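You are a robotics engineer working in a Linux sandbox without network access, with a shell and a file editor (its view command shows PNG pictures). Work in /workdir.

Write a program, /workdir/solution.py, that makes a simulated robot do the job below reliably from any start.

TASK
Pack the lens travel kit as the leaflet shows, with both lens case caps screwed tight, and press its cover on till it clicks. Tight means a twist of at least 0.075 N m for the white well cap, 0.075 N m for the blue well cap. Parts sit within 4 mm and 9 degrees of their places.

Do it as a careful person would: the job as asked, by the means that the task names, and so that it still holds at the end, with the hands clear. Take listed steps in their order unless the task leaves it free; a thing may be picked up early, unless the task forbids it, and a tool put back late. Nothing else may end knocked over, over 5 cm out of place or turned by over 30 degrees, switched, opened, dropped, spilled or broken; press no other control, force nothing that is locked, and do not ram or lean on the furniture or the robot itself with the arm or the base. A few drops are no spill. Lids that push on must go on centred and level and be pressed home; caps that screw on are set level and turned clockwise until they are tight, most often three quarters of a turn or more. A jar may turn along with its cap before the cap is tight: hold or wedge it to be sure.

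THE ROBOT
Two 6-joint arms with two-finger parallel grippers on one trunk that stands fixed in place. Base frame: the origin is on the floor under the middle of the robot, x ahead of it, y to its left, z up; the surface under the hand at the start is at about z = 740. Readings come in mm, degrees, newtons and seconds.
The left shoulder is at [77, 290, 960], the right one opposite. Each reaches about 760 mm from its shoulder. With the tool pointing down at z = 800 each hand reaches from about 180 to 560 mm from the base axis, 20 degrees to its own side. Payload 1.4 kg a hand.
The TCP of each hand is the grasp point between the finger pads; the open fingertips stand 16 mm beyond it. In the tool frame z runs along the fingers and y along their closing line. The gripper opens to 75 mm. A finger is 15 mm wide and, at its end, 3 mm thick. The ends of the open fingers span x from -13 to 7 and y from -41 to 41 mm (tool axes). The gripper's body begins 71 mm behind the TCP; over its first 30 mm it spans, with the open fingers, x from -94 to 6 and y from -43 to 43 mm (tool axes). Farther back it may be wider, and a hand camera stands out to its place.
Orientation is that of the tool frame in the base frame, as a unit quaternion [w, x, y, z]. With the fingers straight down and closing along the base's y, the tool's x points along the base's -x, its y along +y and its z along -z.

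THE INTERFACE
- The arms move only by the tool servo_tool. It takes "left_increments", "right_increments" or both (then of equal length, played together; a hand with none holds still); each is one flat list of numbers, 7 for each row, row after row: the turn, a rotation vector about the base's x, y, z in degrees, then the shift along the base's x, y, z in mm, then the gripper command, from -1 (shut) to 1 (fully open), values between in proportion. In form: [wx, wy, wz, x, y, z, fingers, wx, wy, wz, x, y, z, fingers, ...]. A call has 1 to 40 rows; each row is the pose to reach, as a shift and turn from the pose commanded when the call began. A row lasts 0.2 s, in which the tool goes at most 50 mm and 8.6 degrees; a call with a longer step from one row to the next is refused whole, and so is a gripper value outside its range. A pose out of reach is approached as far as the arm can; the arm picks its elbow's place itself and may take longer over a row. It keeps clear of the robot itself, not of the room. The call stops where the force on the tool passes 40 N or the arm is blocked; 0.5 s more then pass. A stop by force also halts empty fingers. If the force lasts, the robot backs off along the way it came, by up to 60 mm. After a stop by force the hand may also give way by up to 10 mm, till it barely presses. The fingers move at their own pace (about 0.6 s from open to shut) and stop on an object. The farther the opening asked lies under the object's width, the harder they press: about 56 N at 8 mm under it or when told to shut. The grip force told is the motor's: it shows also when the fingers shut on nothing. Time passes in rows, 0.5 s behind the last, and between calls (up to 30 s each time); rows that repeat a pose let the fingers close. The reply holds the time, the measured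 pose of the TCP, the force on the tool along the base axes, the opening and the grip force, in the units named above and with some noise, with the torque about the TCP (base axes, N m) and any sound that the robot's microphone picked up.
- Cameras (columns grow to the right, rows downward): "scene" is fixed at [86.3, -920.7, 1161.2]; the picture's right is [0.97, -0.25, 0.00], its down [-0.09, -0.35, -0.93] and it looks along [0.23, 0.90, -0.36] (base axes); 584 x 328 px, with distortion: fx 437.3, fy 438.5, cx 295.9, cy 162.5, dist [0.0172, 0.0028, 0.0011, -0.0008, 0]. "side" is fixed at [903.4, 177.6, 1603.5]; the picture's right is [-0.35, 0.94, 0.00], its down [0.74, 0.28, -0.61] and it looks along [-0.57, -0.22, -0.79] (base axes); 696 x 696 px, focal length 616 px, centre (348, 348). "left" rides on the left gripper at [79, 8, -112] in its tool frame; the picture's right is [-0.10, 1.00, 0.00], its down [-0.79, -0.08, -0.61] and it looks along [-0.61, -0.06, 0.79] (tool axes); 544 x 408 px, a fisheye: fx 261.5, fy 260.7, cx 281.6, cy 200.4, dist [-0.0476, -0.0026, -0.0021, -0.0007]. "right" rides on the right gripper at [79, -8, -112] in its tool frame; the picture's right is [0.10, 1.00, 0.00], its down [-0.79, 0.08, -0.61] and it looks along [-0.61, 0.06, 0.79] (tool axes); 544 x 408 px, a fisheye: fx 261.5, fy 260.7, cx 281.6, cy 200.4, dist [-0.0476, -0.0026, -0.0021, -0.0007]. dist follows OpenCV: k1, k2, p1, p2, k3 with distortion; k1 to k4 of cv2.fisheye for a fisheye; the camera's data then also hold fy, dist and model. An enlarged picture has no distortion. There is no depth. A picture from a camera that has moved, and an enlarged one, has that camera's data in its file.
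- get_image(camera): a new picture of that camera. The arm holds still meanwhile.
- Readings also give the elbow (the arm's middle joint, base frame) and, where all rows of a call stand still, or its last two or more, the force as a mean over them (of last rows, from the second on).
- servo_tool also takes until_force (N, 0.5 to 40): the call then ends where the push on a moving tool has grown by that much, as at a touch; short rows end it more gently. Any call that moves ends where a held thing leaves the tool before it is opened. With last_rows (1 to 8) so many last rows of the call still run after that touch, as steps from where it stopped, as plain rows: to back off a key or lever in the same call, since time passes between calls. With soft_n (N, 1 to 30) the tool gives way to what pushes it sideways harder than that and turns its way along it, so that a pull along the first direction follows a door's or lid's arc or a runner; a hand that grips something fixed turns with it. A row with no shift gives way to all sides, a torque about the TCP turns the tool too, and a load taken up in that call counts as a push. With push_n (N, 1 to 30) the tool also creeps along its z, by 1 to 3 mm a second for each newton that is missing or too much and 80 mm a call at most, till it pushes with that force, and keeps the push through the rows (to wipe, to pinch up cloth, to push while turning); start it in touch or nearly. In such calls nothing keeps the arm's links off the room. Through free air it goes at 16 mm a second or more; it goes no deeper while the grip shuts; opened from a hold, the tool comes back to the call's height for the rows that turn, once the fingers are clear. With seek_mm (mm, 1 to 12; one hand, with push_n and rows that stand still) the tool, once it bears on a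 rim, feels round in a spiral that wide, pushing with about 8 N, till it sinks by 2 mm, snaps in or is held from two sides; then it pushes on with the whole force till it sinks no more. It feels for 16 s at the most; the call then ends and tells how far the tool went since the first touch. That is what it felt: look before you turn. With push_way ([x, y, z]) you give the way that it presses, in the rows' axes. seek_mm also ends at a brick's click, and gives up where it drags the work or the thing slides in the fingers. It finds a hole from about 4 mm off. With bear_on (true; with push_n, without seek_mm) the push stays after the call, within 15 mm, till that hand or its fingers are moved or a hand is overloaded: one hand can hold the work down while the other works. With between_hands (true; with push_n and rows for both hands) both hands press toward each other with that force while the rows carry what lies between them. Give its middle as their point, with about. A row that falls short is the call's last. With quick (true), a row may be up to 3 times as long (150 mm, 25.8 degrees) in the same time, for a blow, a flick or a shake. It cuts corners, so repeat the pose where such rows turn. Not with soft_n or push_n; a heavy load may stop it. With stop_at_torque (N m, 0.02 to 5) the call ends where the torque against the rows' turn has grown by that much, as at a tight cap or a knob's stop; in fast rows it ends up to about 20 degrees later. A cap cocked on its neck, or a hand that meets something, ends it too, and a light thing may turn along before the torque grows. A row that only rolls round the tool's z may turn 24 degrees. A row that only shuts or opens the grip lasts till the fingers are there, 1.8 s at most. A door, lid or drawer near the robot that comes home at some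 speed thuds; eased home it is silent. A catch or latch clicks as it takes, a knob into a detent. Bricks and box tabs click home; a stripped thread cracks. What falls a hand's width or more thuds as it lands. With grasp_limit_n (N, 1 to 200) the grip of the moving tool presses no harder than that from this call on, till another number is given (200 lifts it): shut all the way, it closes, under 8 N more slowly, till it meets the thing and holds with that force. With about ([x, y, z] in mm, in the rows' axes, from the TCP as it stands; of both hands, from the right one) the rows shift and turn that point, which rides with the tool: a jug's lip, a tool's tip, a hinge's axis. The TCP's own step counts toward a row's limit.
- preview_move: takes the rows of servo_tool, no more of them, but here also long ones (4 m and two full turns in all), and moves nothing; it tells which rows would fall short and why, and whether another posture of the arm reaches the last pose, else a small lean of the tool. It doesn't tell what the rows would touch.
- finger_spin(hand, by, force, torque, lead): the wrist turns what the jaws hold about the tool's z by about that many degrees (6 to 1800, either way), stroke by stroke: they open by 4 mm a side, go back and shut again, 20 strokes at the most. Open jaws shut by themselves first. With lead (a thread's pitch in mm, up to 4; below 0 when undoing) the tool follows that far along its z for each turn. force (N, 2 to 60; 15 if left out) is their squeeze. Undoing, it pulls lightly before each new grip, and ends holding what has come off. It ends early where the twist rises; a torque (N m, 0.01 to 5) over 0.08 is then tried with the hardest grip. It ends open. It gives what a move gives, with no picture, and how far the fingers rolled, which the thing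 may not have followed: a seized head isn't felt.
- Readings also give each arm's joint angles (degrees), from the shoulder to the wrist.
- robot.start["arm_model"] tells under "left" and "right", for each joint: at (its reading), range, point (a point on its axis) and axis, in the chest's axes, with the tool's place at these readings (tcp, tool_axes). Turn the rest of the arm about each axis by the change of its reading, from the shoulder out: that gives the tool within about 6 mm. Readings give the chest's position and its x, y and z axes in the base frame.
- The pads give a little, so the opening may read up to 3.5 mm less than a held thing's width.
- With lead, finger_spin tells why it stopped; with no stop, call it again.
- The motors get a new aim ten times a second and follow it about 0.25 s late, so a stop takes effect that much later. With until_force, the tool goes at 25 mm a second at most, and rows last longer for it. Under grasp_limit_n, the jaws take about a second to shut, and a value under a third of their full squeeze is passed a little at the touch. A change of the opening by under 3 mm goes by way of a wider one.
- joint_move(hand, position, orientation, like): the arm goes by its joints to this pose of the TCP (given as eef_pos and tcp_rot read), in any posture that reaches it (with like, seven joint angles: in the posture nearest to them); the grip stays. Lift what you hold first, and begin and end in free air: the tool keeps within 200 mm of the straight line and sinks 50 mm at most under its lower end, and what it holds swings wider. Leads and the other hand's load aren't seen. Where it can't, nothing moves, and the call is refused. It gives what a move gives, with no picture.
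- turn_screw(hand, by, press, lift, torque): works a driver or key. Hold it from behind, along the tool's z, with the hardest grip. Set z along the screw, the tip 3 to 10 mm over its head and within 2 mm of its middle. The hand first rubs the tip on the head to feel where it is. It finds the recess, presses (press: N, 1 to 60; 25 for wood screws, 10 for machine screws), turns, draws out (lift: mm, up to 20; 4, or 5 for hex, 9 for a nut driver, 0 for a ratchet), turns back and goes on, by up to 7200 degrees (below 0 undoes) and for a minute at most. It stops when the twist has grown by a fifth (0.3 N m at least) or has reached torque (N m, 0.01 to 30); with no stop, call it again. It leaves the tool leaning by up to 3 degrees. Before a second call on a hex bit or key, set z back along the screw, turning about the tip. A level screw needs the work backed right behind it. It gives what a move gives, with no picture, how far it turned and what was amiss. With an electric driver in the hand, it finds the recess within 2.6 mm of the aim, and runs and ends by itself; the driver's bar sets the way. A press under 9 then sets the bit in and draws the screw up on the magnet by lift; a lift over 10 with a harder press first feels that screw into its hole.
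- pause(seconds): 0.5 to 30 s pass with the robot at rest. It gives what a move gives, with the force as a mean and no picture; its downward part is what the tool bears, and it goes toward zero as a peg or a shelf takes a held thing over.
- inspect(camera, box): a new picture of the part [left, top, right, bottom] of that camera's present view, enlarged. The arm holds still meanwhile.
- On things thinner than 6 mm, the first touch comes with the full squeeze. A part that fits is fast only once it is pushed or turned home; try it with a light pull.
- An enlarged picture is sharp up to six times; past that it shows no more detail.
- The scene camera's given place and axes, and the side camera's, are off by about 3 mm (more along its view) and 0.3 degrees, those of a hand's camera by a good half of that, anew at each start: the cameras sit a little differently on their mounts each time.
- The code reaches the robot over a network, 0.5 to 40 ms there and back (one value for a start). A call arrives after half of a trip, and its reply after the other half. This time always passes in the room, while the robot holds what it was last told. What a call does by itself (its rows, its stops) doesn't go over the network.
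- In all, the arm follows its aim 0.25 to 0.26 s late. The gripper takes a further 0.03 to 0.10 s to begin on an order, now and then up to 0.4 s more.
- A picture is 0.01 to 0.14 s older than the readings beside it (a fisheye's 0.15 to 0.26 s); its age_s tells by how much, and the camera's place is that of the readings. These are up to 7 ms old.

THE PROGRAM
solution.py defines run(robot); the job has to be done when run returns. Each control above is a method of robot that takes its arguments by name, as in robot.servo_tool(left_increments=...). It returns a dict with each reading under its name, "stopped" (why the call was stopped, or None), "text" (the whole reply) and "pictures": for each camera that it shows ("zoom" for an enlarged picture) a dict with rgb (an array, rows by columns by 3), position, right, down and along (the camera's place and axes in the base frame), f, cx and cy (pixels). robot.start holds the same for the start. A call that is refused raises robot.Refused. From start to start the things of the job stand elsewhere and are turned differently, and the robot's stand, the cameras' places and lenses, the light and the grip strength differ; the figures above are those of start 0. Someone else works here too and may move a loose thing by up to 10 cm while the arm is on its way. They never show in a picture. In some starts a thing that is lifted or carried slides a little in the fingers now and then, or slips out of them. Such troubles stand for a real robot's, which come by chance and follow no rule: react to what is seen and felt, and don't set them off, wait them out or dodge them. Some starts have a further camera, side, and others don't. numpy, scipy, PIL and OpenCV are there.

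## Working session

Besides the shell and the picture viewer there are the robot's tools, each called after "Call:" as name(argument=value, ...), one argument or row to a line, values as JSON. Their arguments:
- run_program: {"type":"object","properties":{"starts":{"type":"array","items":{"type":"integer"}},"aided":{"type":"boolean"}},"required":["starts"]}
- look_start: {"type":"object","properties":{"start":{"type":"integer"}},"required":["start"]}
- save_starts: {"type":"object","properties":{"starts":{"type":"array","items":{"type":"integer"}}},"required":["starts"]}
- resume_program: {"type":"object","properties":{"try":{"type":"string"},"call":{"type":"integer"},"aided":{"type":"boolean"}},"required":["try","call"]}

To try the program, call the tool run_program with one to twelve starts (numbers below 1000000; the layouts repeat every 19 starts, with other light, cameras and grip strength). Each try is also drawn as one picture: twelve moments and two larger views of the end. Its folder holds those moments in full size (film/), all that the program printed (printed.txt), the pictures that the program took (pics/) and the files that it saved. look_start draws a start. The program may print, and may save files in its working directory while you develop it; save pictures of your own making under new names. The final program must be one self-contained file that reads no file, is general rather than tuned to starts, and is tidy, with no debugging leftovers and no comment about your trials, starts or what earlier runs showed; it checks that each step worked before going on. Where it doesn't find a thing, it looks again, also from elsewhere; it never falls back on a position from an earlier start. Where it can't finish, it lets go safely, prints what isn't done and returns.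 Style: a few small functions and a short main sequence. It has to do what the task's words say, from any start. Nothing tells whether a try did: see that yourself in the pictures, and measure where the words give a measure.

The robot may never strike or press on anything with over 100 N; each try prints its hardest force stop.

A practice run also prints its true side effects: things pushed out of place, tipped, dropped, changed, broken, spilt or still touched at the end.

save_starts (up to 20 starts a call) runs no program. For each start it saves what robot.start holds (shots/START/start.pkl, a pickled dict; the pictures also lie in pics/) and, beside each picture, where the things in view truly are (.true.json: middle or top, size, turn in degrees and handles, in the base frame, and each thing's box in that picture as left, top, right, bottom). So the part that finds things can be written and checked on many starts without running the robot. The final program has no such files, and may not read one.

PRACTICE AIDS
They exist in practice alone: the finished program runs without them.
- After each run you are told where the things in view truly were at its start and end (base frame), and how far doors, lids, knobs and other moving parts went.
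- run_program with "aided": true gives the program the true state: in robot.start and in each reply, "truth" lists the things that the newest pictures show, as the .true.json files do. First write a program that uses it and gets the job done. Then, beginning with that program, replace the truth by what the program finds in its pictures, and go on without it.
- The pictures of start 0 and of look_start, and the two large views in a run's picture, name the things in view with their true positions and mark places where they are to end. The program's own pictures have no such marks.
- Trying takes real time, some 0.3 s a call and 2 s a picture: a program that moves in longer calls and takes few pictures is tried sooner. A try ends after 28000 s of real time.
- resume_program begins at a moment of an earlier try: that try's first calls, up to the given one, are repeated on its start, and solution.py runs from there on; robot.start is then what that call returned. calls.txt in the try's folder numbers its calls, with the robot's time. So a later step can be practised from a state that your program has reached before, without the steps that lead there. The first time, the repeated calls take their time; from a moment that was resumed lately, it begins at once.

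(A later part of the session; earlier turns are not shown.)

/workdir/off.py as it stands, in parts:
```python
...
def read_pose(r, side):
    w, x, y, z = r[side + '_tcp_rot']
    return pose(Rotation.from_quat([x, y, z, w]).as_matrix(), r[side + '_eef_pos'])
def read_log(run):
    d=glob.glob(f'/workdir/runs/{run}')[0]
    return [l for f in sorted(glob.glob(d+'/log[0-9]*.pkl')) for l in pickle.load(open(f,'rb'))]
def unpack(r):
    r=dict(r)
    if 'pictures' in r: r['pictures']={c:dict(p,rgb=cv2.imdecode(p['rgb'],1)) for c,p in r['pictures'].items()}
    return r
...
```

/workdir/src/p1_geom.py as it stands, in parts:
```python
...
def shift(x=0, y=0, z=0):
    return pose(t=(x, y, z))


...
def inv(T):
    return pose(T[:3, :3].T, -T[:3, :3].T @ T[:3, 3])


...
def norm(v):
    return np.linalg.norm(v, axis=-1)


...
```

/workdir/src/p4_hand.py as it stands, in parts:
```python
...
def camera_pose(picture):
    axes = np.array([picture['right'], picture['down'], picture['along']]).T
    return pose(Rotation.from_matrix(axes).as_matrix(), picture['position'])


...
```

```bash
cd /workdir; cat e10.py; cat rp.py res.py off.py t9.py
```

```text
def run(robot):
    b,held=restore(robot);h=b.hands[0];p=b.parts[1];P=Planner(b,p);tilt=0
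    tool=lambda a,z=0:b.kit.pose@shift(29,-48,5+z)@tool_on_part(0,1,a,tilt)
    az=lambda:bearing((inv(b.kit.pose)@h.pose)[:,1])-90
    def span(lo):
        hi=lo
        while h.leeway(tool(lo-5))>1: lo-=5
        while h.leeway(tool(hi+5))>1: hi+=5
        return lo,hi
    def rep(t): print(robot.n,t,'pos',change(b.kit.pose@shift(29,-48,0),h.pose@shift(-.5,0,10))[3:],'az %.0f'%az(),'lag',change(h.command,h.reading)[[2,5]],'F',h.reply['right_force'],'T',h.reply['right_ft_torque'],h.gap,h.reply['right_grasp_force'],h.reply['time'])
    def sweep(a,n,z,step,**k): return h.send([h.reading_for(tool(x,z)) for x in np.linspace(a,n,2+int(abs(a-n)/step))],**k)
    a0=az();lo,hi=span(a0)
    sweep(a0,lo,-8,6,stop_at_torque=0.15);rep('first')
    h.grip(42);h.move(tool(az(),2));tilt=30;h.move(tool(a0-60,2));lo,hi=span(a0-60);print(lo,hi);sweep(a0-60,hi,2,8);h.settle(tool(hi));h.grip(0,25);rep('grip')
    for k in range(3):
        a=lo+(az()-lo)%360;sweep(a,max(lo,a-(170 if k==0 else 20)),-8,6,stop_at_torque=0.15);rep('second');b.look_at(h,p,b.kit.pose@p.seat);b.sight_kit(b.hands[1])
    h.grip(42);sweep(lo+(az()-lo)%360,hi,2,8);h.settle(tool(hi));h.grip(0);a=hi
    for z in(-4,-4,-10,-10,-18,-18,-18):
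        sweep(a,a-5,z,2);a-=5;rep('hard');b.look_at(h,p,b.kit.pose@p.seat);b.sight_kit(b.hands[1])
    h.grip(42);h.move(shift(z=40)@h.pose)
# rp.py run a b [exp] : replays the run's own solution.py and draws the fits made between calls a and b
from off import *
import io,contextlib
time.sleep=lambda s:None
def replay(run,stop=None,src=None,quiet=True):
    d=glob.glob(f'/workdir/runs/{run}')[0];s=open(src or d+'/solution.py').read().split('import pickle, traceback')[0]
    G={};exec(compile(s,'sol','exec'),G);R=Replay(run,stop);F=[];f0=G['fit'];G['REC']=R
    def fit2(views,solids,guess,spread,reach=5,**k):
        r=f0(views,solids,guess,spread,reach,**k)
        import copy;F.append((R.n,[copy.copy(v) for v in views],solids,guess,spread,reach,r));return r
    s0=G['search'];cf=d+'/search.pkl';C=pickle.load(open(cf,'rb')) if os.path.exists(cf) else {}
    def search2(views,part,*a):
        k=(R.n,part.name)
        if k not in C: G['fit']=f0;C[k]=[tuple(x) for x in s0(views,part,*a)];G['fit']=fit2;pickle.dump(C,open(cf,'wb'))
        return [G['Find'](*x) for x in C[k]]
    G['fit']=fit2;G['search']=search2
    try:
        with contextlib.redirect_stdout(io.StringIO() if quiet else sys.stdout): G['run'](R)
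    except (Done,Exception) as e: print('end:',repr(e))
    return G,F
def draw(F,scale=1):
    ims=[]
    for n,V,solids,guess,spread,reach,r in F:
        for v in V:
            im=show(v,[(solids,r.pose)],scale);cv2.putText(im,'%d %s %.2f'%(n,v.hand.side[0],r.support),(4,24),0,.9,(255,255,0),2);ims.append(im)
    return ims
if __name__=='__main__':
    ns=list(map(int,sys.argv[2].split(',')));G,F=replay(sys.argv[1],max(ns))
    F=[f for f in F if any(a<=f[0]<=b for a,b in zip(ns[::2],ns[1::2])) and (f[2] is G['KIT_PRINT'])==('kit' in sys.argv)]
    sheet(draw(F),'tmp/s.png',5,380)
# res.py run call files... : builds a solution.py that continues from that call with the bench's state
from rp import *
import base64,subprocess,zlib
run,N=sys.argv[1],int(sys.argv[2]);LOC={}
class Stop(Done):
    def __init__(s):
        f=sys._getframe();fr=[]
        while f: fr.append(f);f=f.f_back
        for f in fr[::-1]:
            if f.f_code.co_filename=='sol': LOC.update(f.f_locals)
import off;off.Done=Stop
G,F=replay(run,N)
b=[v for v in LOC.values() if type(v).__name__=='Bench'][0]
pl=lambda v:np.array(v).tolist() if isinstance(v,np.ndarray) else v
def attrs(o,skip): return {k:v for k,v in vars(o).items() if k not in skip}
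for h in b.hands: h.lens={k:v for k,v in h.lens.items() if k!='rgb'}
S=dict(hands=[attrs(h,('robot','reply')) for h in b.hands],kit=attrs(b.kit,('hands',)),parts=[{k:v for k,v in vars(p).items() if k in('pose','packed','showing','seat','lying')} for p in b.parts+b.spares],
  bench=attrs(b,('hands','kit','parts','spares','views','finds','robot')),held=LOC.get('held'))
open('tmp/state.py','w').write('''

def restore(robot):
    import pickle,base64,zlib
    S=pickle.loads(zlib.decompress(base64.b64decode(%r)));robot.start['pictures']={h['side']:h['lens'] for h in S['hands']};b=Bench(robot);b.kit=Kit(b.hands,np.eye(4));vars(b.kit).update(S['kit']);vars(b).update(S['bench'])
    for o,d in zip(b.hands+b.parts+b.spares,S['hands']+S['parts']): vars(o).update(d)
    return b,S['held']
'''%base64.b64encode(zlib.compress(pickle.dumps(S))))
subprocess.run(['./build.sh','tmp/state.py',*sys.argv[3:],'rec.py'])

class Echo:
    Refused=Replay.Refused
    def __init__(s,L,n):
        s.start=s.r=unpack([l for l in L[:n+1] if 'time' in l[2]][-1][2]);s.T={k:read_pose(s.r,k) for k in('left','right')};s.pic=unpack([l for l in L[:n+1] if l[0]=='inspect'][-1][2])
    def inspect(s,**k): return s.pic
    def pause(s,**k): return s.r
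    def servo_tool(s,**k):
        s.r=dict(s.r)
        for side in s.T:
            if side+'_increments' in k:
                R=np.reshape(k[side+'_increments'],(-1,7));P=[s.T[side]]+[changed(s.T[side],r[:6]) for r in R]
                assert max(norm(change(a,b)[:3]) for a,b in zip(P,P[1:]))<8.6 and len(R)<=40
                s.T[side]=T=P[-1];x,y,z,w=Rotation.from_matrix(T[:3,:3]).as_quat();s.r[side+'_eef_pos']=T[:3,3].tolist();s.r[side+'_tcp_rot']=[w,x,y,z]
        return s.r
G={};exec(compile(open('solution.py').read().split('import pickle, traceback')[0],'new','exec'),G);E=Echo(read_log(run),N);E.n=0;G['REC']=E
try:
    with contextlib.redirect_stdout(io.StringIO()) as o: G['run'](E)
except G['Trouble'] as e: print('smoke trouble',e)
print('smoke ok',o.getvalue()[:200])
# offline helpers
from dv import *
import time,sys,os
for _f in sorted(glob.glob('/workdir/src/p[0-9]_*.py')): exec(compile(open(_f).read(),_f,'exec'))
class Fake:
    def __init__(s,start): s.start=start
    def inspect(s,**k): return {'pictures':{'zoom':s.pic}}
def survey_views(st):
    L=pickle.load(open(f'/workdir/runs/009_start{st}/log.pkl','rb'))
    rb=Fake(pickle.load(open(f'/workdir/shots/{st}/start.pkl','rb')))
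    H={s:Hand(rb,s) for s in('left','right')}; W=[];Z=[]
    for s,r,p,k in L:
        H[s].note(r); rb.pic=p; W.append(H[s].look())
        if k: rb.pic=k; Z.append(H[s].look())
    return list(H.values()),W,Z
def show(view,items,scale=1):
    im=cv2.resize(np.uint8(np.clip(view.raw/view.hand.white*215,0,255)),None,fx=scale,fy=scale,interpolation=cv2.INTER_CUBIC)
    for c in cv2.findContours(view.free,cv2.RETR_LIST,cv2.CHAIN_APPROX_SIMPLE)[0]: cv2.polylines(im,[np.int32(c*scale)],True,(255,140,0),1)
    for solids,T in items:
        X=outline(view,solids,T)[0]
        for u in (view.project(apply(T,X))+.5)*scale-.5: cv2.circle(im,(int(round(u[0])),int(round(u[1]))),1 if scale>1 else 0,(255,0,0) if solids is KIT_PRINT else (0,255,0),-1)
    return im
def sheet(ims,f,cols=4,size=None):
    if size: ims=[cv2.resize(i,(size,size*i.shape[0]//i.shape[1]),interpolation=cv2.INTER_AREA) for i in ims]
    ims=list(ims)+[ims[0]*0]*(-len(ims)%cols)
    save(f,np.vstack([np.hstack(ims[i:i+cols]) for i in range(0,len(ims),cols)]))
class _H: pass
def shot_view(s):
    h=_H();h.q=None;h.play=0;h.gap=s['gap'];h.white=s['white'];h.mount=inv(s['tool'])@s['pose'];h.pose_at=lambda *a:s['tool'];h.side=s['side']
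    return View(h,dict(rgb=s['raw'],f=s['f'],cx=s['centre'][0]+.5,cy=s['centre'][1]+.5))
def tri(V,U):
    A=np.zeros((3,3));b=np.zeros(3)
    for v,u in zip(V,U):
        if u is None: continue
        d=unit(v.rays(np.array(u,float)));P=np.eye(3)-np.outer(d,d);A+=P;b+=P@v.pose[:3,3]
    return np.linalg.solve(A,b)
def plan_view(v,T,w,h,s):
    x,y=np.meshgrid((np.arange(int(w*s))+.5)/s-w/2,h/2-(np.arange(int(h*s))+.5)/s)
    return np.uint8(np.clip(sample(v.raw,v.project(apply(T,np.dstack([x,y,0*x]))))/v.hand.white*215,0,255))
def scatter(x,y,r,size=400,ry=None,txt=''):
    ry=ry or r;im=np.full((size,size,3),255,np.uint8)
    for t in np.linspace(0,size-1,9).astype(int): im[t]=225;im[:,t]=225
    im[size//2]=150;im[:,size//2]=150
    for a,b in zip(x,y): cv2.circle(im,(int((a/r+1)*size/2),int((1-b/ry)*size/2)),2,(200,0,0),-1)
    cv2.putText(im,'%s +-%g,%g'%(txt,r,ry),(4,14),0,.5,(0,0,0));return im
def read_pose(r, side):
    w, x, y, z = r[side + '_tcp_rot']
    return pose(Rotation.from_quat([x, y, z, w]).as_matrix(), r[side + '_eef_pos'])
def read_log(run):
    d=glob.glob(f'/workdir/runs/{run}')[0]
    return [l for f in sorted(glob.glob(d+'/log[0-9]*.pkl')) for l in pickle.load(open(f,'rb'))]
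def unpack(r):
    r=dict(r)
    if 'pictures' in r: r['pictures']={c:dict(p,rgb=cv2.imdecode(p['rgb'],1)) for c,p in r['pictures'].items()}
    return r
class Done(BaseException): pass
class Replay:
    Refused=type('Refused',(Exception,),{})
    def __init__(s,run,stop=None,lenient=False): s.L=read_log(run); s.start=unpack(s.L[0][2]); s.n=0; s.stop=stop or len(s.L)-1; s.lenient=lenient
    def __getattr__(s,name):
        def call(**k):
            if s.n>=s.stop: raise Done()
            s.n+=1
            if s.L[s.n][0]!=name: print('DIVERGED at',s.n,name,s.L[s.n][0]); raise Done()
            r=unpack(s.L[s.n][2])
            if s.lenient: r['text']=''
            return r
        return call
from off import *
LAY={**pickle.load(open('tmp/layA.pkl','rb')),**pickle.load(open('tmp/layB.pkl','rb'))}
def bench(st):
    b=Bench(Fake(pickle.load(open(f'shots/{st}/start.pkl','rb'))));D=LAY[st]
    b.kit=Kit(b.hands,np.eye(4));b.kit.state=D['kit']
    for h in b.hands: i=D['order'].index(h.side);h.errors=D['kit'][23*i:23*i+23]
    for p,T in zip(b.parts+b.spares,D['poses']): p.pose=T
    if b.parts[-1].pose is None: b.parts[-1].pose=shift(585,245,744)@turn(z=-90)
    b.lay_out();return b
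if __name__=='__main__':
  for st in map(int,sys.argv[1:]):
    b=bench(st);o=[];t0=time.time()
    for p in b.parts:
        P=Planner(b,p);S=b.kit.pose@p.seat;A=P.costs(p.pose,12);B=P.costs(S,5);c,g,a=P.cheapest(A,B,p.turns);i=P.index
        cl=lambda T,s:P.clearances(apply(T@g.tool,finger_solids(g.width+s)+GRIPPER))[:-2].min()
        if c>14 or TILTS[i[2]]>42: o.append('%s c%.0f(%.0f+%.0f) %s k%d t%d cl%.0f/%.0f'%(p.name[:8],c,A.min(),B.min(),g.hand.side[0],i[1],TILTS[i[2]],cl(p.pose,12),cl(S@turn(z=a),5)))
        p.pose=S@turn(z=a)
    print(st,*o,'t%.0f'%(time.time()-t0),sep='; ')
```

View /workdir/tmp/lay.png

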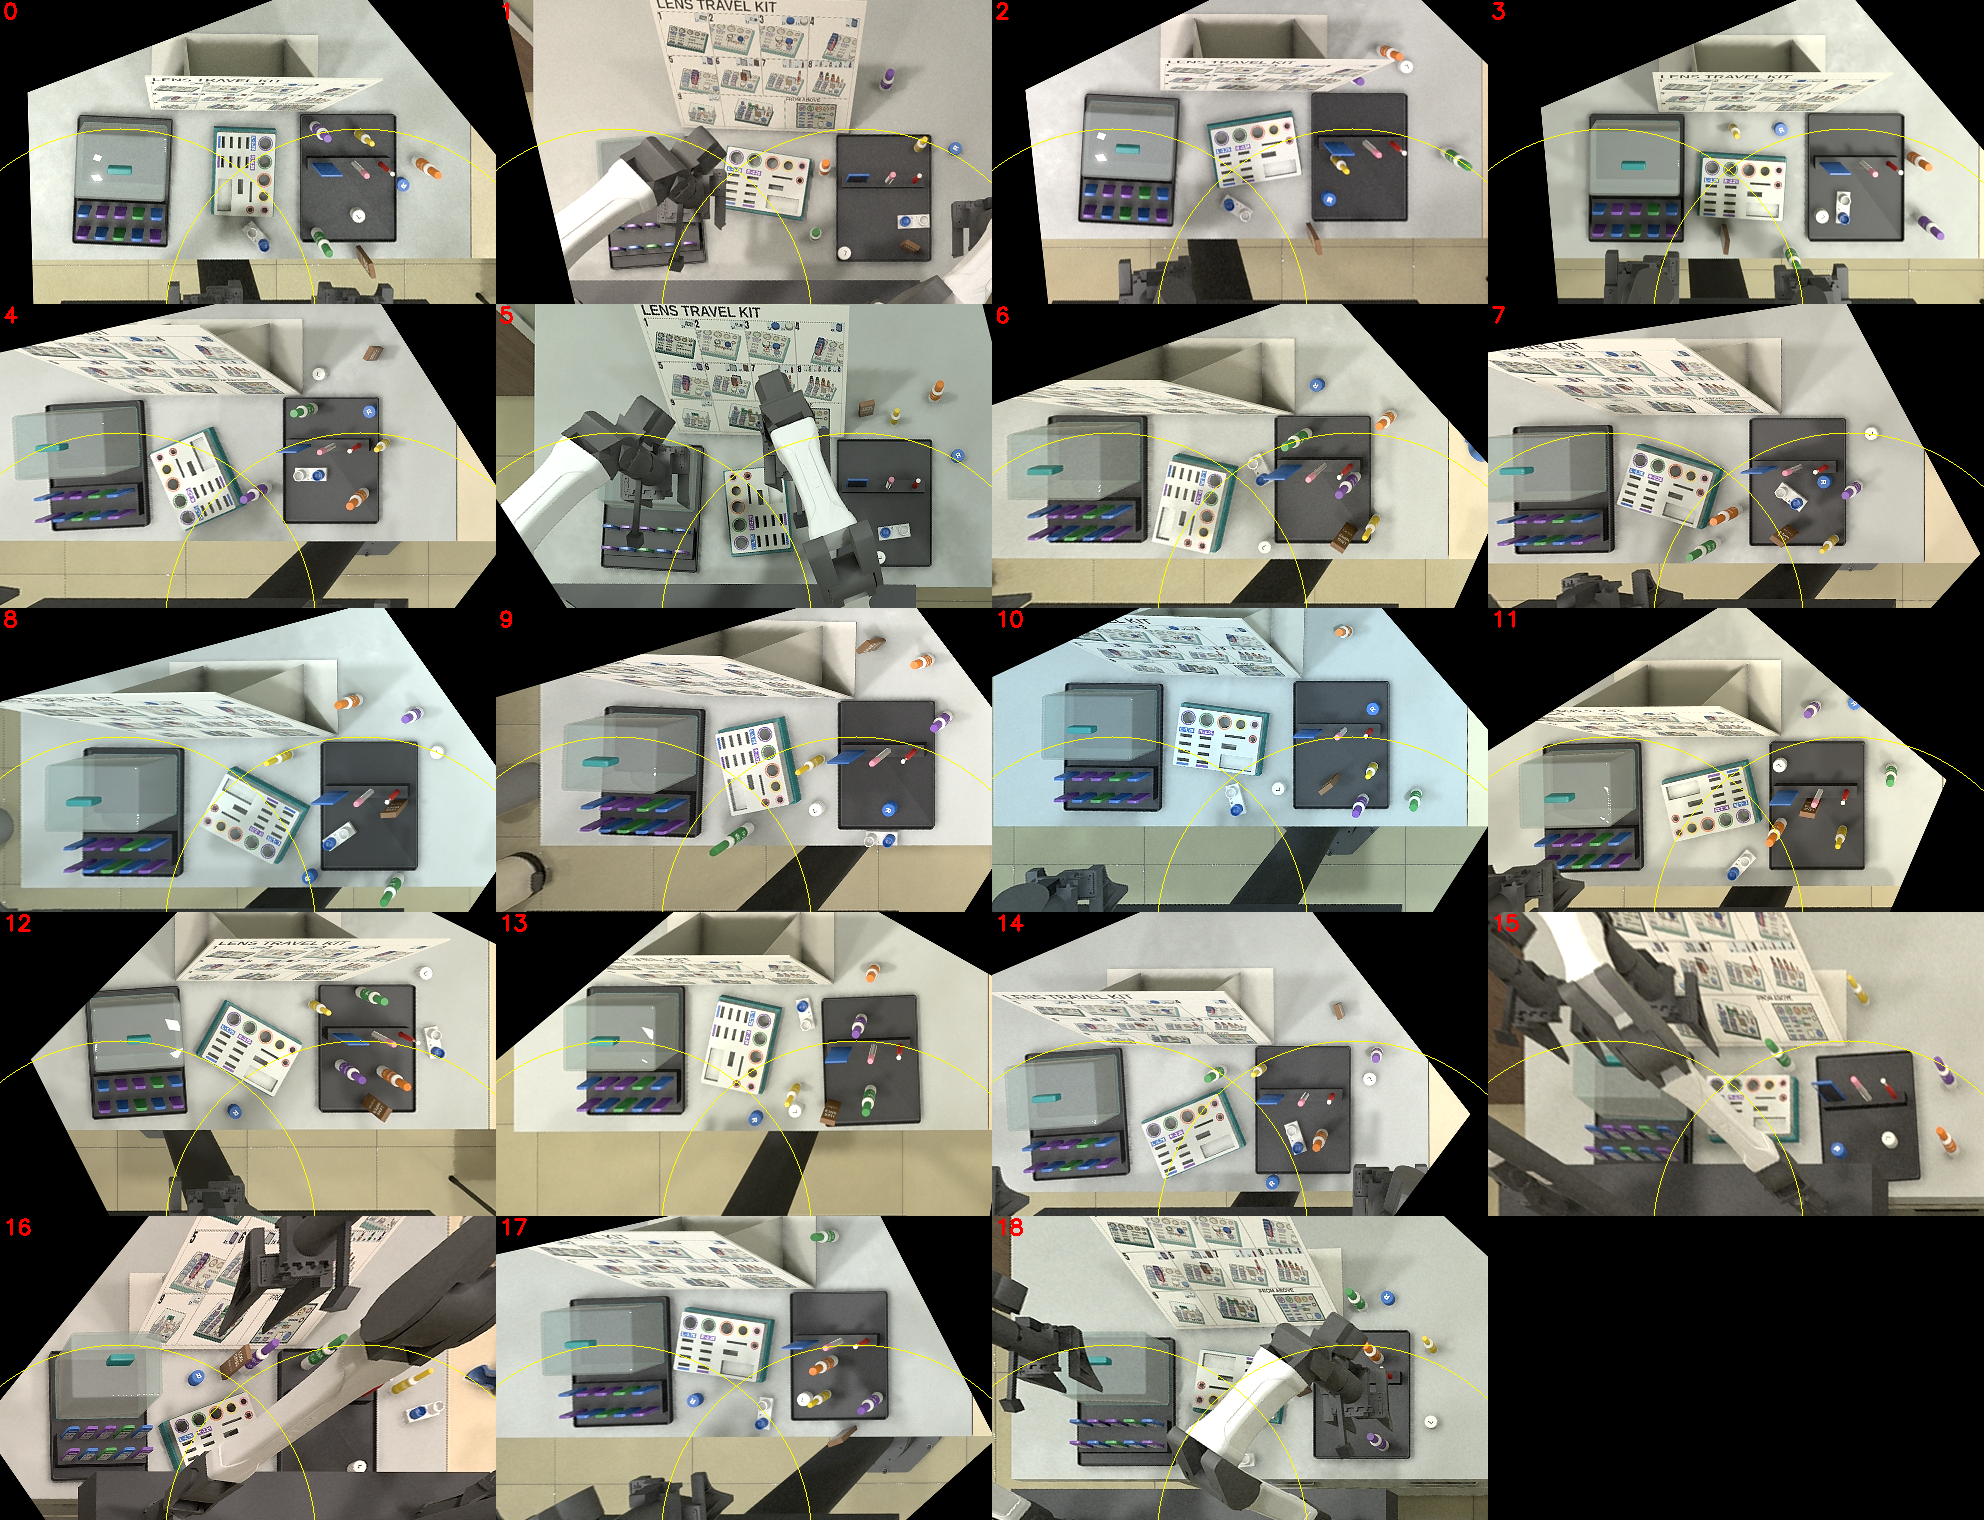

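View /workdir/start0/pics/000_side.png

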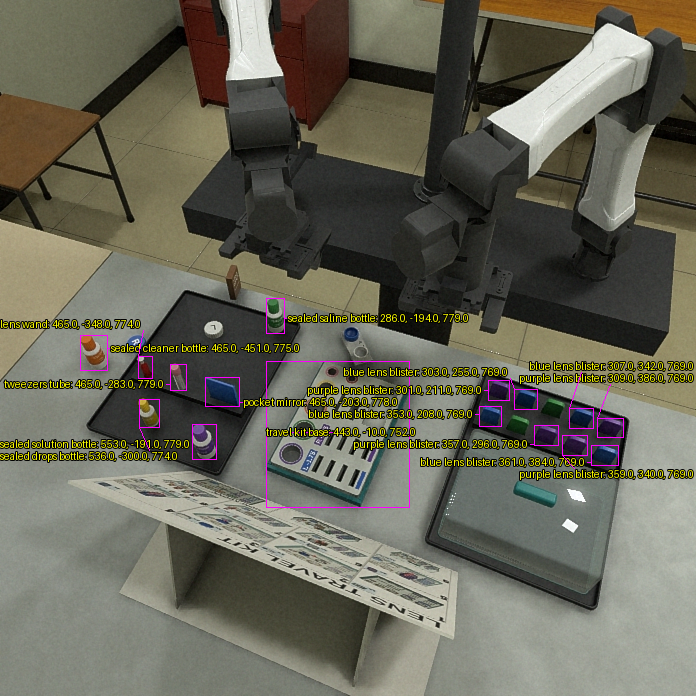

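```bash
cd /workdir && time python3 rp.py 020_start6 120,128 2>&1 | tail -3; grep . runs/020_start6/printed.txt | grep -v ' kit \|settle' | tr -s ' ' | cut -c1-150 | head -60
```

```text
end: Done()
== mirror 53 right cost 0.1 kind 0 tilt 0 t 45.9
 pre 0.97 [-0.03 -0.21 -0.12 -0.46 -1.42 -0.29] z 744.2
 pre 0.98 [-0.04 0.02 0.03 0.28 -0.13 1.32] z 745.6
 gap 4.2 58.8
 held 0.98 [ 0.04 0.25 2.66 0.31 -0.1 -1.01] [0.1 0.55 0.16 0.55 0.09 1.84]
 held 0.92 [ 0.14 -0.17 -2.13 0.28 0.85 1.55] [0.09 0.13 0.16 0.08 0.05 0.07]
 peck [0. 0.] [ 0.01 -0.17 -0.19 -0.41 0.35 -5.91]
 home [ 0.01 -0.17 -0.19 -0.33 0.52 -0.92]
 check 0.99 [ 0.24 0.22 -0.32 -0.12 0.36 -0.39]
== wipes 75 right cost 1.0 kind 0 tilt 0 t 129.6
 pre 1.00 [ 0.14 0.32 -0.18 -2.03 -1.8 0.24] z 743.9
 pre 1.00 [ 0.02 0.04 -0.02 -0.19 0.12 -0.31] z 743.6
 gap 11.2 59.6
 held 0.88 [ 0.39 1.49 1.88 -0.14 1.43 -0.7 ] [0.65 2.68 0.37 0.55 0.16 1.37]
 held 0.75 [ 0.42 -2.03 -2.16 0.97 0.59 1.68] [0.09 0.1 0.4 0.06 0.12 0.05]
 peck [0. 0.] [ 0.13 0.34 -0.36 1.11 -0.38 -7.1 ]
 home [ 0.23 0.21 -0.25 0.27 0.13 -0.53]
 check 0.72 [ 0.65 1.05 0.13 0.11 0.54 -0.94]
== wand 97 right cost 0.8 kind 0 tilt 0 t 155.2
 pre 0.99 [-0.32 0.26 -0. -1.55 -3.22 1.96] z 748.5
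 pre 0.64 [ 0.02 0.02 0. 0.58 -0.49 -1.63] z 746.9
 gap 10.6 59.0
 held 0.89 [-0.28 -0.01 0. 0.55 -0.54 -1.81] [0.07 0.18 0.01 0.19 0.05 0.4 ]
 held 0.89 [ 0.32 -0.36 -0. -0.45 0.24 1.27] [0.1 0.11 0.01 0.05 0.07 0.08]
 peck [0. 0.] [ 0.32 0.05 -0.11 0.62 0.51 -6.62]
 home [ 0.19 -0.04 -0.1 0.42 1.41 -0.62]
 check 0.86 [-0.41 -0.94 -0.05 0.29 0.6 -1.4 ]
== cleaner bottle 122 right cost 0.5 kind 0 tilt -10 t 182.6
 pre 0.54 [-0.03 -0.17 0. 13.43 -0.25 1.05] z 744.9
 pre 0.33 [-0.02 -0.38 0. 0.34 -0.31 1.53] z 746.4
TROUBLE it is not where it was
== cover 128 left cost 0.1 kind 0 tilt 0 t 79.2
 pre 0.87 [-0.01 0.18 -0.31 2.09 -2.86 3.19] z 747.9
 pre 0.86 [-0.03 0.03 -0. -0.12 -0.37 1.14] z 749.0
 gap 15.4 59.2
 held 0.79 [ 0.82 0.04 -0.55 -0.22 0.99 -1.89] [0.3 1.22 0.33 1.66 0.51 0.78]
 held 0.94 [-2.99 -0.18 0.11 -1.81 -4.01 -5.19] [0.55 0.18 0.35 0.25 0.73 0.08]
 peck [0. 0.] [ 0.71 0.35 -0.13 -2.19 -1.07 -1.73]
 peck [1.32 0.64] [ 0.29 -0.04 -0.12 0.34 1.3 -7.65]
 home [ 0.19 0.09 -0.12 0.4 1.53 -0.24]
 press 150 [ 0.04 -0.24 -0.16 1.68 0.77 -1.38] [4.9, -3.5, 6.5]
 press 151 [ 0.04 -0.24 -0.15 1.71 0.73 -2.17] [1.0, -1.9, 7.3]
 TEXT 152 servo_tool ['heard: snap']
 press 152 [ 0.03 -0.36 -0.02 1.87 0.43 -3.39] [2.2, -2.7, 7.0]
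 press 153 [ 0.03 -0.36 -0.05 1.77 0.59 -4.08] [0.4, -2.2, 11.0]
 press 154 [ 0.03 -0.36 -0.05 1.85 0.57 -4.38] [0.4, -1.8, 12.7]
 check 0.99 [ 0.1 -0.03 0.45 -0. 0.45 -0.69]
calls 161 real 441 cpu 36 
real	0m26.457s
user	0m26.398s
sys	0m0.392s
```

View /workdir/tmp/s.png

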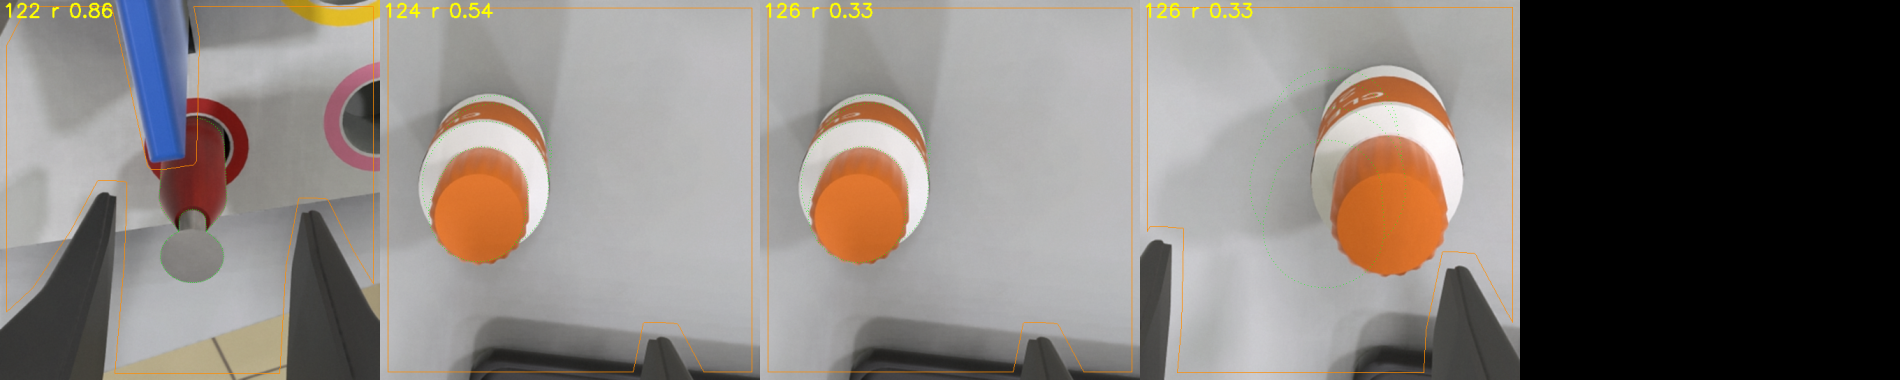

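```bash
cd /workdir && cat sync.py; cat > tmp/q.py <<'E'
from off import *
np.set_printoptions(precision=2,suppress=True,linewidth=170)
L=read_log('020_start6')
for n in range(119,128):
    name,k,r=L[n]
    if name=='servo_tool':
        R=np.reshape(k['right_increments'],(-1,7));print(n,len(R),R[-1],r['time'],r['right_eef_pos'],r['right_joint angles'],r['right_force'])
    else:
        p=r['pictures']['zoom'];print(n,'inspect',p['position'],p.get('age_s'),p['along'],r['text'][:200])
E
PYTHONPATH=. python3 tmp/q.py; sed -n 118,130p runs/020_start6/calls.txt | cut -c1-150
```

```text
from off import *
L=read_log(sys.argv[1]);side=sys.argv[2];a,b=map(int,sys.argv[3:5]);C=read_pose(L[0][2],side)
for n,(name,k,r) in enumerate(L):
    if side+'_increments' in k: C=changed(C,np.array(k[side+'_increments'][-7:-1]))
    if side+'_eef_pos' not in r: continue
    T=read_pose(r,side)
    if a<=n<=b and name!='inspect': print(n,name[:5],len(k.get(side+'_increments',[]))//7,'t%.1f'%r['time'],T[:3,3],'err',change(C,T).round(1),'F',r[side+'_force'],'Tz',r[side+'_ft_torque'][2],'gap',r[side+'_finger_gap'],r['stopped'] or '')
    if r.get('stopped') or k.get('hand')==side: C=T
118 180.0 s servo_tool
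119 181.1 s servo_tool
120 182.6 s servo_tool
121 183.1 s inspect
122 183.2 s inspect
123 187.9 s servo_tool
124 188.4 s inspect
125 189.3 s servo_tool
126 189.8 s inspect
127 191.0 s servo_tool
128 192.7 s servo_tool
129 195.1 s servo_tool
130 200.6 s servo_toolTraceback (most recent call last):
  File "/workdir/tmp/q.py", line 1, in <module>
    from off import *
  File "/workdir/off.py", line 2, in <module>
    from dv import *
  File "/workdir/dv.py", line 1, in <module>
    import json,cv2,numpy as np,pickle,glob
ModuleNotFoundError: No module named 'cv2'
```

```bash
cd /workdir && echo $PYTHONPATH; cp tmp/q.py q.py; python3 q.py; python3 sync.py 020_start6 right 118 128
```

```text
119 2 [ 0.   0.   0.   0.   0.   0.  -0.2] 181.1 [271.3, 109.2, 779.4] [66.8, 50.1, 0.0, 78.8, 48.5, 86.3, -86.8] [-0.7, -0.5, 1.6]
120 5 [ 0.18 -0.03 -0.1   0.62 -0.47 42.4  -0.2 ] 182.6 [271.0, 108.0, 814.0] [66.8, 47.1, 0.0, 75.9, 54.9, 86.3, -86.8] [0.5, -0.1, -2.1]
121 inspect [350.2  73.4 920.7] 0.17 [-0.61  0.26 -0.75] 0.78 times; it has an f, cx and cy of its own
122 inspect [350.2  73.4 920.7] 0.171 [-0.61  0.26 -0.75] 4.88 times; it has an f, cx and cy of its own
123 16 [  -7.84   -9.93  -62.15  315.52 -502.57   86.62    0.  ] 187.9 [591.5, -391.3, 907.4] [-3.0, 61.3, 0.0, 30.7, 79.9, 96.9, -95.4] [-12.4, 0.1, -2.6]
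124 inspect [ 584.6 -455.8 1025.4] 0.194 [ 0.02  0.5  -0.86] 5.75 times; it has an f, cx and cy of its own
125 2 [ -0.03  -0.19  -0.1   13.25  -1.53 -49.89   0.  ] 189.3 [600.3, -393.6, 855.2] [-3.2, 65.2, 0.0, 34.9, 72.7, 96.8, -95.3] [10.2, -0.7, 1.4]
126 inspect [ 596.6 -457.2  976.6] 0.194 [ 0.02  0.5  -0.86] 5.71 times; it has an f, cx and cy of its own
127 2 [ 0.    0.    0.    0.    0.    0.   -0.21] 191.0 [601.1, -393.3, 855.6] [-3.2, 65.4, 0.0, 34.4, 72.9, 96.8, -95.4] [1.2, -0.5, 0.0]
118 servo 4 t180.0 [271.3 110.8 783.3] err [ 0.2 -0.  -0.1  0.4  1.3  6.4] F [1.4, 0.0, 3.0] Tz 0.06 gap 10.6 
119 servo 2 t181.1 [271.3 109.2 779.4] err [ 0.2 -0.  -0.1  0.4 -0.3  2.5] F [-0.7, -0.5, 1.6] Tz 0.02 gap 29.7 
120 servo 5 t182.6 [271. 108. 814.] err [-0.4  0.3  0.  -0.5 -1.  -5.3] F [0.5, -0.1, -2.1] Tz 0.01 gap 29.7 
123 servo 16 t187.9 [ 591.5 -391.3  907.4] err [ 0.2 -1.1  0.3  4.5  2.2  1.5] F [-12.4, 0.1, -2.6] Tz 0.09 gap 37.5 
125 servo 2 t189.3 [ 600.3 -393.6  855.2] err [ 0.3 -0.   0.1  0.   1.5 -0.8] F [10.2, -0.7, 1.4] Tz 0.04 gap 37.5 
127 servo 2 t191.0 [ 601.1 -393.3  855.6] err [ 0.3 -0.2  0.1  0.8  1.8 -0.4] F [1.2, -0.5, 0.0] Tz 0.01 gap 29.7 
128 servo 5 t192.7 [ 600.4 -392.4  891.6] err [-0.1  0.5  0.1 -0.8  0.6 -4.4] F [15.7, -1.0, 1.1] Tz 0.01 gap 29.7 
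```

```bash
cd /workdir && cat > q.py <<'E'
from off import *
np.set_printoptions(precision=1,suppress=True,linewidth=170)
for run in('020_start6','020_start0','020_start1'):
  L=read_log(run);S=unpack(L[0][2]);M={s:inv(read_pose(S,s))@camera_pose(S['pictures'][s]) for s in('left','right')};last={s:camera_pose(S['pictures'][s]) for s in M};o=[];mv={}
  for n,(name,k,r) in enumerate(L):
    if name=='servo_tool':
        s='left' if 'left_increments' in k else 'right';last[s]=read_pose(r,s)@M[s];mv[s]=1
    elif name=='inspect':
        s=k['camera'];T=camera_pose(r['pictures']['zoom']);d=norm((T@shift(z=200)-last[s]@shift(z=200))[:3,3]);o.append('%d%s%.1f'%(n,':' if mv.pop(s,0) else '=',d));last[s]=T
  print(*o)
E
python3 q.py
```

```text
3:1.7 5:0.3 6=0.0 8:0.5 9=0.0 11:0.6 12=0.0 14:0.8 15=0.0 17:0.8 19:0.5 21:0.1 23:0.9 25:0.6 27:0.5 29:1.2 32:1.0 33=0.0 35:1.0 36=0.0 38:0.4 39=0.0 41:0.5 42=0.0 44:0.8 46:1.5 48:2.0 50:0.8 52:0.4 55:0.3 57:0.5 63:2.2 64=0.2 66:0.9 67=0.0 68:1.5 69=0.0 74:1.1 75=0.0 77:1.3 79:0.3 85:1.1 86=0.0 88:1.3 89=0.0 90=0.1 91=0.0 96:0.3 97=0.0 99:0.8 101:0.6 110:0.6 111=0.0 113:0.7 114=0.0 115=0.2 116=0.0 121:0.2 122=0.0 124:5.6 126:0.6 131:1.2 133:1.1 140:0.8 141=0.0 143:0.7 144=0.0 145:1.4 146=0.0 157:1.0 158=0.0 160=0.4 161:1.1
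3:1.7 5:0.5 6=0.0 8:1.3 9=0.0 11:0.8 12=0.0 14:0.3 15=0.0 17:0.3 19:0.3 21:0.9 23:1.2 25:0.2 27:1.0 29:0.5 32:2.0 33=0.2 35:1.0 36=0.0 38:1.3 39=0.0 41:0.9 42=0.0 44:1.0 46:0.3 48:0.3 50:0.4 52:1.2 55:1.1 57:2.2 63:1.1 64=0.9 66:0.4 67=0.0 68:0.9 69=0.0 74:0.7 75=0.0 77:0.4 79:0.9 85:1.0 86=0.0 88:0.6 89=0.0 90=0.1 91=0.0 96:0.7 97=0.0 99:1.3 101:0.5 107:0.5 108=0.0 110:0.7 111=0.0 112=0.0 113=0.1 119:0.6 120=0.0 122:1.1 124:1.3 130:0.7 131=0.0 133:0.6 134=0.0 135=0.0 136=0.0 141:1.3 142=0.0 145:1.1 147:1.0 153:0.5 154=0.0 156:1.2 157=0.5 158:0.8 159=0.0 170:0.7 171=0.0 173=0.3 174:1.1
3:0.5 5:1.3 6=0.1 8:0.4 9=0.0 11:0.8 12=0.0 14:0.8 15=0.0 17:0.4 19:1.9 21:1.1 23:0.5 25:0.7 27:0.5 29:0.8 32:2.1 33=0.0 35:2.0 36=0.0 38:0.6 39=0.0 41:0.7 42=0.1 44:2.2 46:1.1 48:0.2 50:0.7 52:0.4 55:0.3 57:1.1 63:0.6 64=0.2 66:0.2 67=0.0 68:1.6 69=0.0 74:0.6 75=0.0 77:1.7 79:0.8 85:0.3 86=0.1 88:0.6 89=0.0 90=0.1 91=0.0 97:0.7 98=0.0 100:0.6 102:0.3 109:1.1 110=0.0 112:0.9 113=0.0 114=0.1 115=0.0 120:2.0 121=0.1 123:0.9 125:0.8 132:0.6 133=0.0 135:0.3 136=0.1 137=0.1 138=0.0 143:1.8 144=0.0 147:1.9 149:1.8 155:2.2 156=0.0 158:3.1 159=0.0 160:0.8 161=0.0 172:2.4 173=0.0 175=0.4 176:1.4
```

```bash
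cd /workdir && ls runs | tail -8; python3 sync.py '019_*' right 0 70 | tr -s ' ' | cut -c1-190; cat > q.py <<'E'
from off import *
L=read_log('020_start6');print({k:v for k,v in L[152][2].items() if k not in('text','pictures','truth')})
E
python3 q.py
```

```text
016_start3
016_start7
017_start3
018_start3
019_start3
020_start0
020_start1
020_start6
0 start 0 t163.4 [353.7 -56.7 787. ] err [0. 0. 0. 0. 0. 0.] F [2.2, 1.9, 5.3] Tz -0.02 gap 30.9 
1 servo 29 t169.7 [354.9 -58. 784.1] err [ 0.2 -0.2 0.3 0.7 -0.4 -2.6] F [0.8, 1.4, 3.8] Tz 0.01 gap 30.9 
2 servo 2 t171.3 [354.5 -57.9 784.5] err [ 0.2 -0. 0.5 0.3 -0.3 -2.2] F [0.8, -0.6, 0.6] Tz -0.01 gap 42.0 
3 servo 1 t172.0 [353.8 -59.3 784.9] err [ 0.1 0.2 -0.4 -0.4 -1.6 -11.8] F [0.7, 0.0, -1.0] Tz -0.02 gap 42.0 
4 servo 14 t175.6 [349.8 -60.3 789.2] err [ 0.3 0.7 -0.2 -0.6 -2.5 -11.3] F [-2.6, -3.9, 0.6] Tz 0.05 gap 42.0 
5 servo 16 t179.4 [354.9 -61.8 789.2] err [-0.1 0.2 -0.5 0.5 -2.1 -8.6] F [-7.5, -2.6, 0.9] Tz -0.04 gap 42.0 
6 servo 1 t180.2 [355.1 -62.2 786.1] err [-0.5 0.3 -0. -0.4 -1.3 -7.1] F [-7.1, -3.4, 0.7] Tz -0.05 gap 42.0 
7 servo 2 t181.9 [355.6 -61.8 786.3] err [-0.3 0.1 -0.1 0.1 -0.9 -6.9] F [-0.1, 0.9, 0.9] Tz 0.03 gap 31.5 
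8 servo 30 t189.4 [351.6 -57.7 787.7] err [-0.9 -0.3 60. 1. -4. -3.1] F [0.4, 1.3, 0.4] Tz -0.09 gap 31.5 stopped in row 21 (right hand): the torque grew by the amount asked; the commanded p
11 servo 5 t192.2 [354.4 -55. 787.5] err [ 0.1 -1.2 1.6 5.1 1.4 6.1] F [-1.5, -2.7, 3.3] Tz 0.31 gap 31.3 
14 servo 5 t194.9 [358.9 -55. 788.2] err [ 0.3 -1.6 0.1 9.6 0.1 6.6] F [0.3, -2.9, 2.7] Tz 0.15 gap 30.3 
17 servo 2 t196.5 [355.4 -56.9 785.4] err [ 0.1 -1.3 -0. 6.1 -1.8 3.8] F [0.2, -1.7, 1.1] Tz 0.01 gap 42.2 
18 servo 20 t201.1 [354. -60.7 788.9] err [ 0.1 -0.1 -0.1 -0.7 0. 0.5] F [-7.1, -3.2, 1.7] Tz -0.07 gap 42.2 
19 servo 1 t201.8 [353.7 -62.5 784.5] err [-0.1 0.2 0.2 -2. -0.6 0.6] F [-1.6, -0.8, 0.2] Tz -0.03 gap 42.2 
20 servo 1 t202.6 [356.2 -61.8 785.6] err [ 0.2 0.1 0.2 -1. -0.3 0.1] F [-2.6, -1.6, 0.1] Tz -0.01 gap 42.2 
21 servo 2 t203.7 [356.4 -61.9 785.6] err [ 0. 0.2 0.1 -0.8 -0.4 0.1] F [-1.7, -1.2, 0.6] Tz -0.02 gap 30.9 
22 servo 4 t205.2 [357.6 -62. 785.9] err [ 0.6 -0.9 2.2 2.1 0. 3.5] F [6.9, 2.7, 1.5] Tz 0.64 gap 30.9 
25 servo 4 t207.2 [358.4 -61. 785.8] err [ 0.3 -1.2 2.4 2.6 0.8 3.3] F [5.1, 1.2, 0.5] Tz 0.62 gap 30.9 
28 servo 4 t209.3 [362.4 -61.4 785.5] err [-0.1 -2. 2.6 5.9 -1. 8.9] F [6.4, 0.1, 4.4] Tz 0.76 gap 30.9 
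{'stopped': None, 'time': 223.1, 'left_eef_pos': [362.7, 91.2, 848.4], 'left_tcp_rot': [0.016, 0.116, 0.993, -0.029], 'left_force': [2.2, -2.7, 7.0], 'left_ft_torque': [0.81, 0.16, -0.1], 'left_finger_gap': 15.4, 'left_grasp_force': 58.5, 'left_joint angles': [31.4, 32.4, 0.0, 92.9, 51.6, 87.8, 18.2], 'left_elbow': [198.1, 216.0, 1183.3], 'right_eef_pos': [314.4, -231.6, 909.1], 'right_tcp_rot': [0.265, -0.625, 0.705, 0.203], 'right_force': [1.5, -1.0, 0.8], 'right_ft_torque': [0.02, 0.03, 0.02], 'right_finger_gap': 29.7, 'right_grasp_force': 0.1, 'right_joint angles': [-0.1, -6.7, 0.0, 129.8, 48.4, 51.8, -80.3], 'right_elbow': [49.0, -300.0, 1221.8], "left joints allow a turn about the tool's z of": [140.0, -100.0], 'chest position': [-0.3, -0.2, 960.0], 'chest axes': [[1.0, 0.0, 0.0001], [0.0, 1.0, 0.0001], [-0.0001, -0.0001, 1.0]], 'heard': 'snap'}
```

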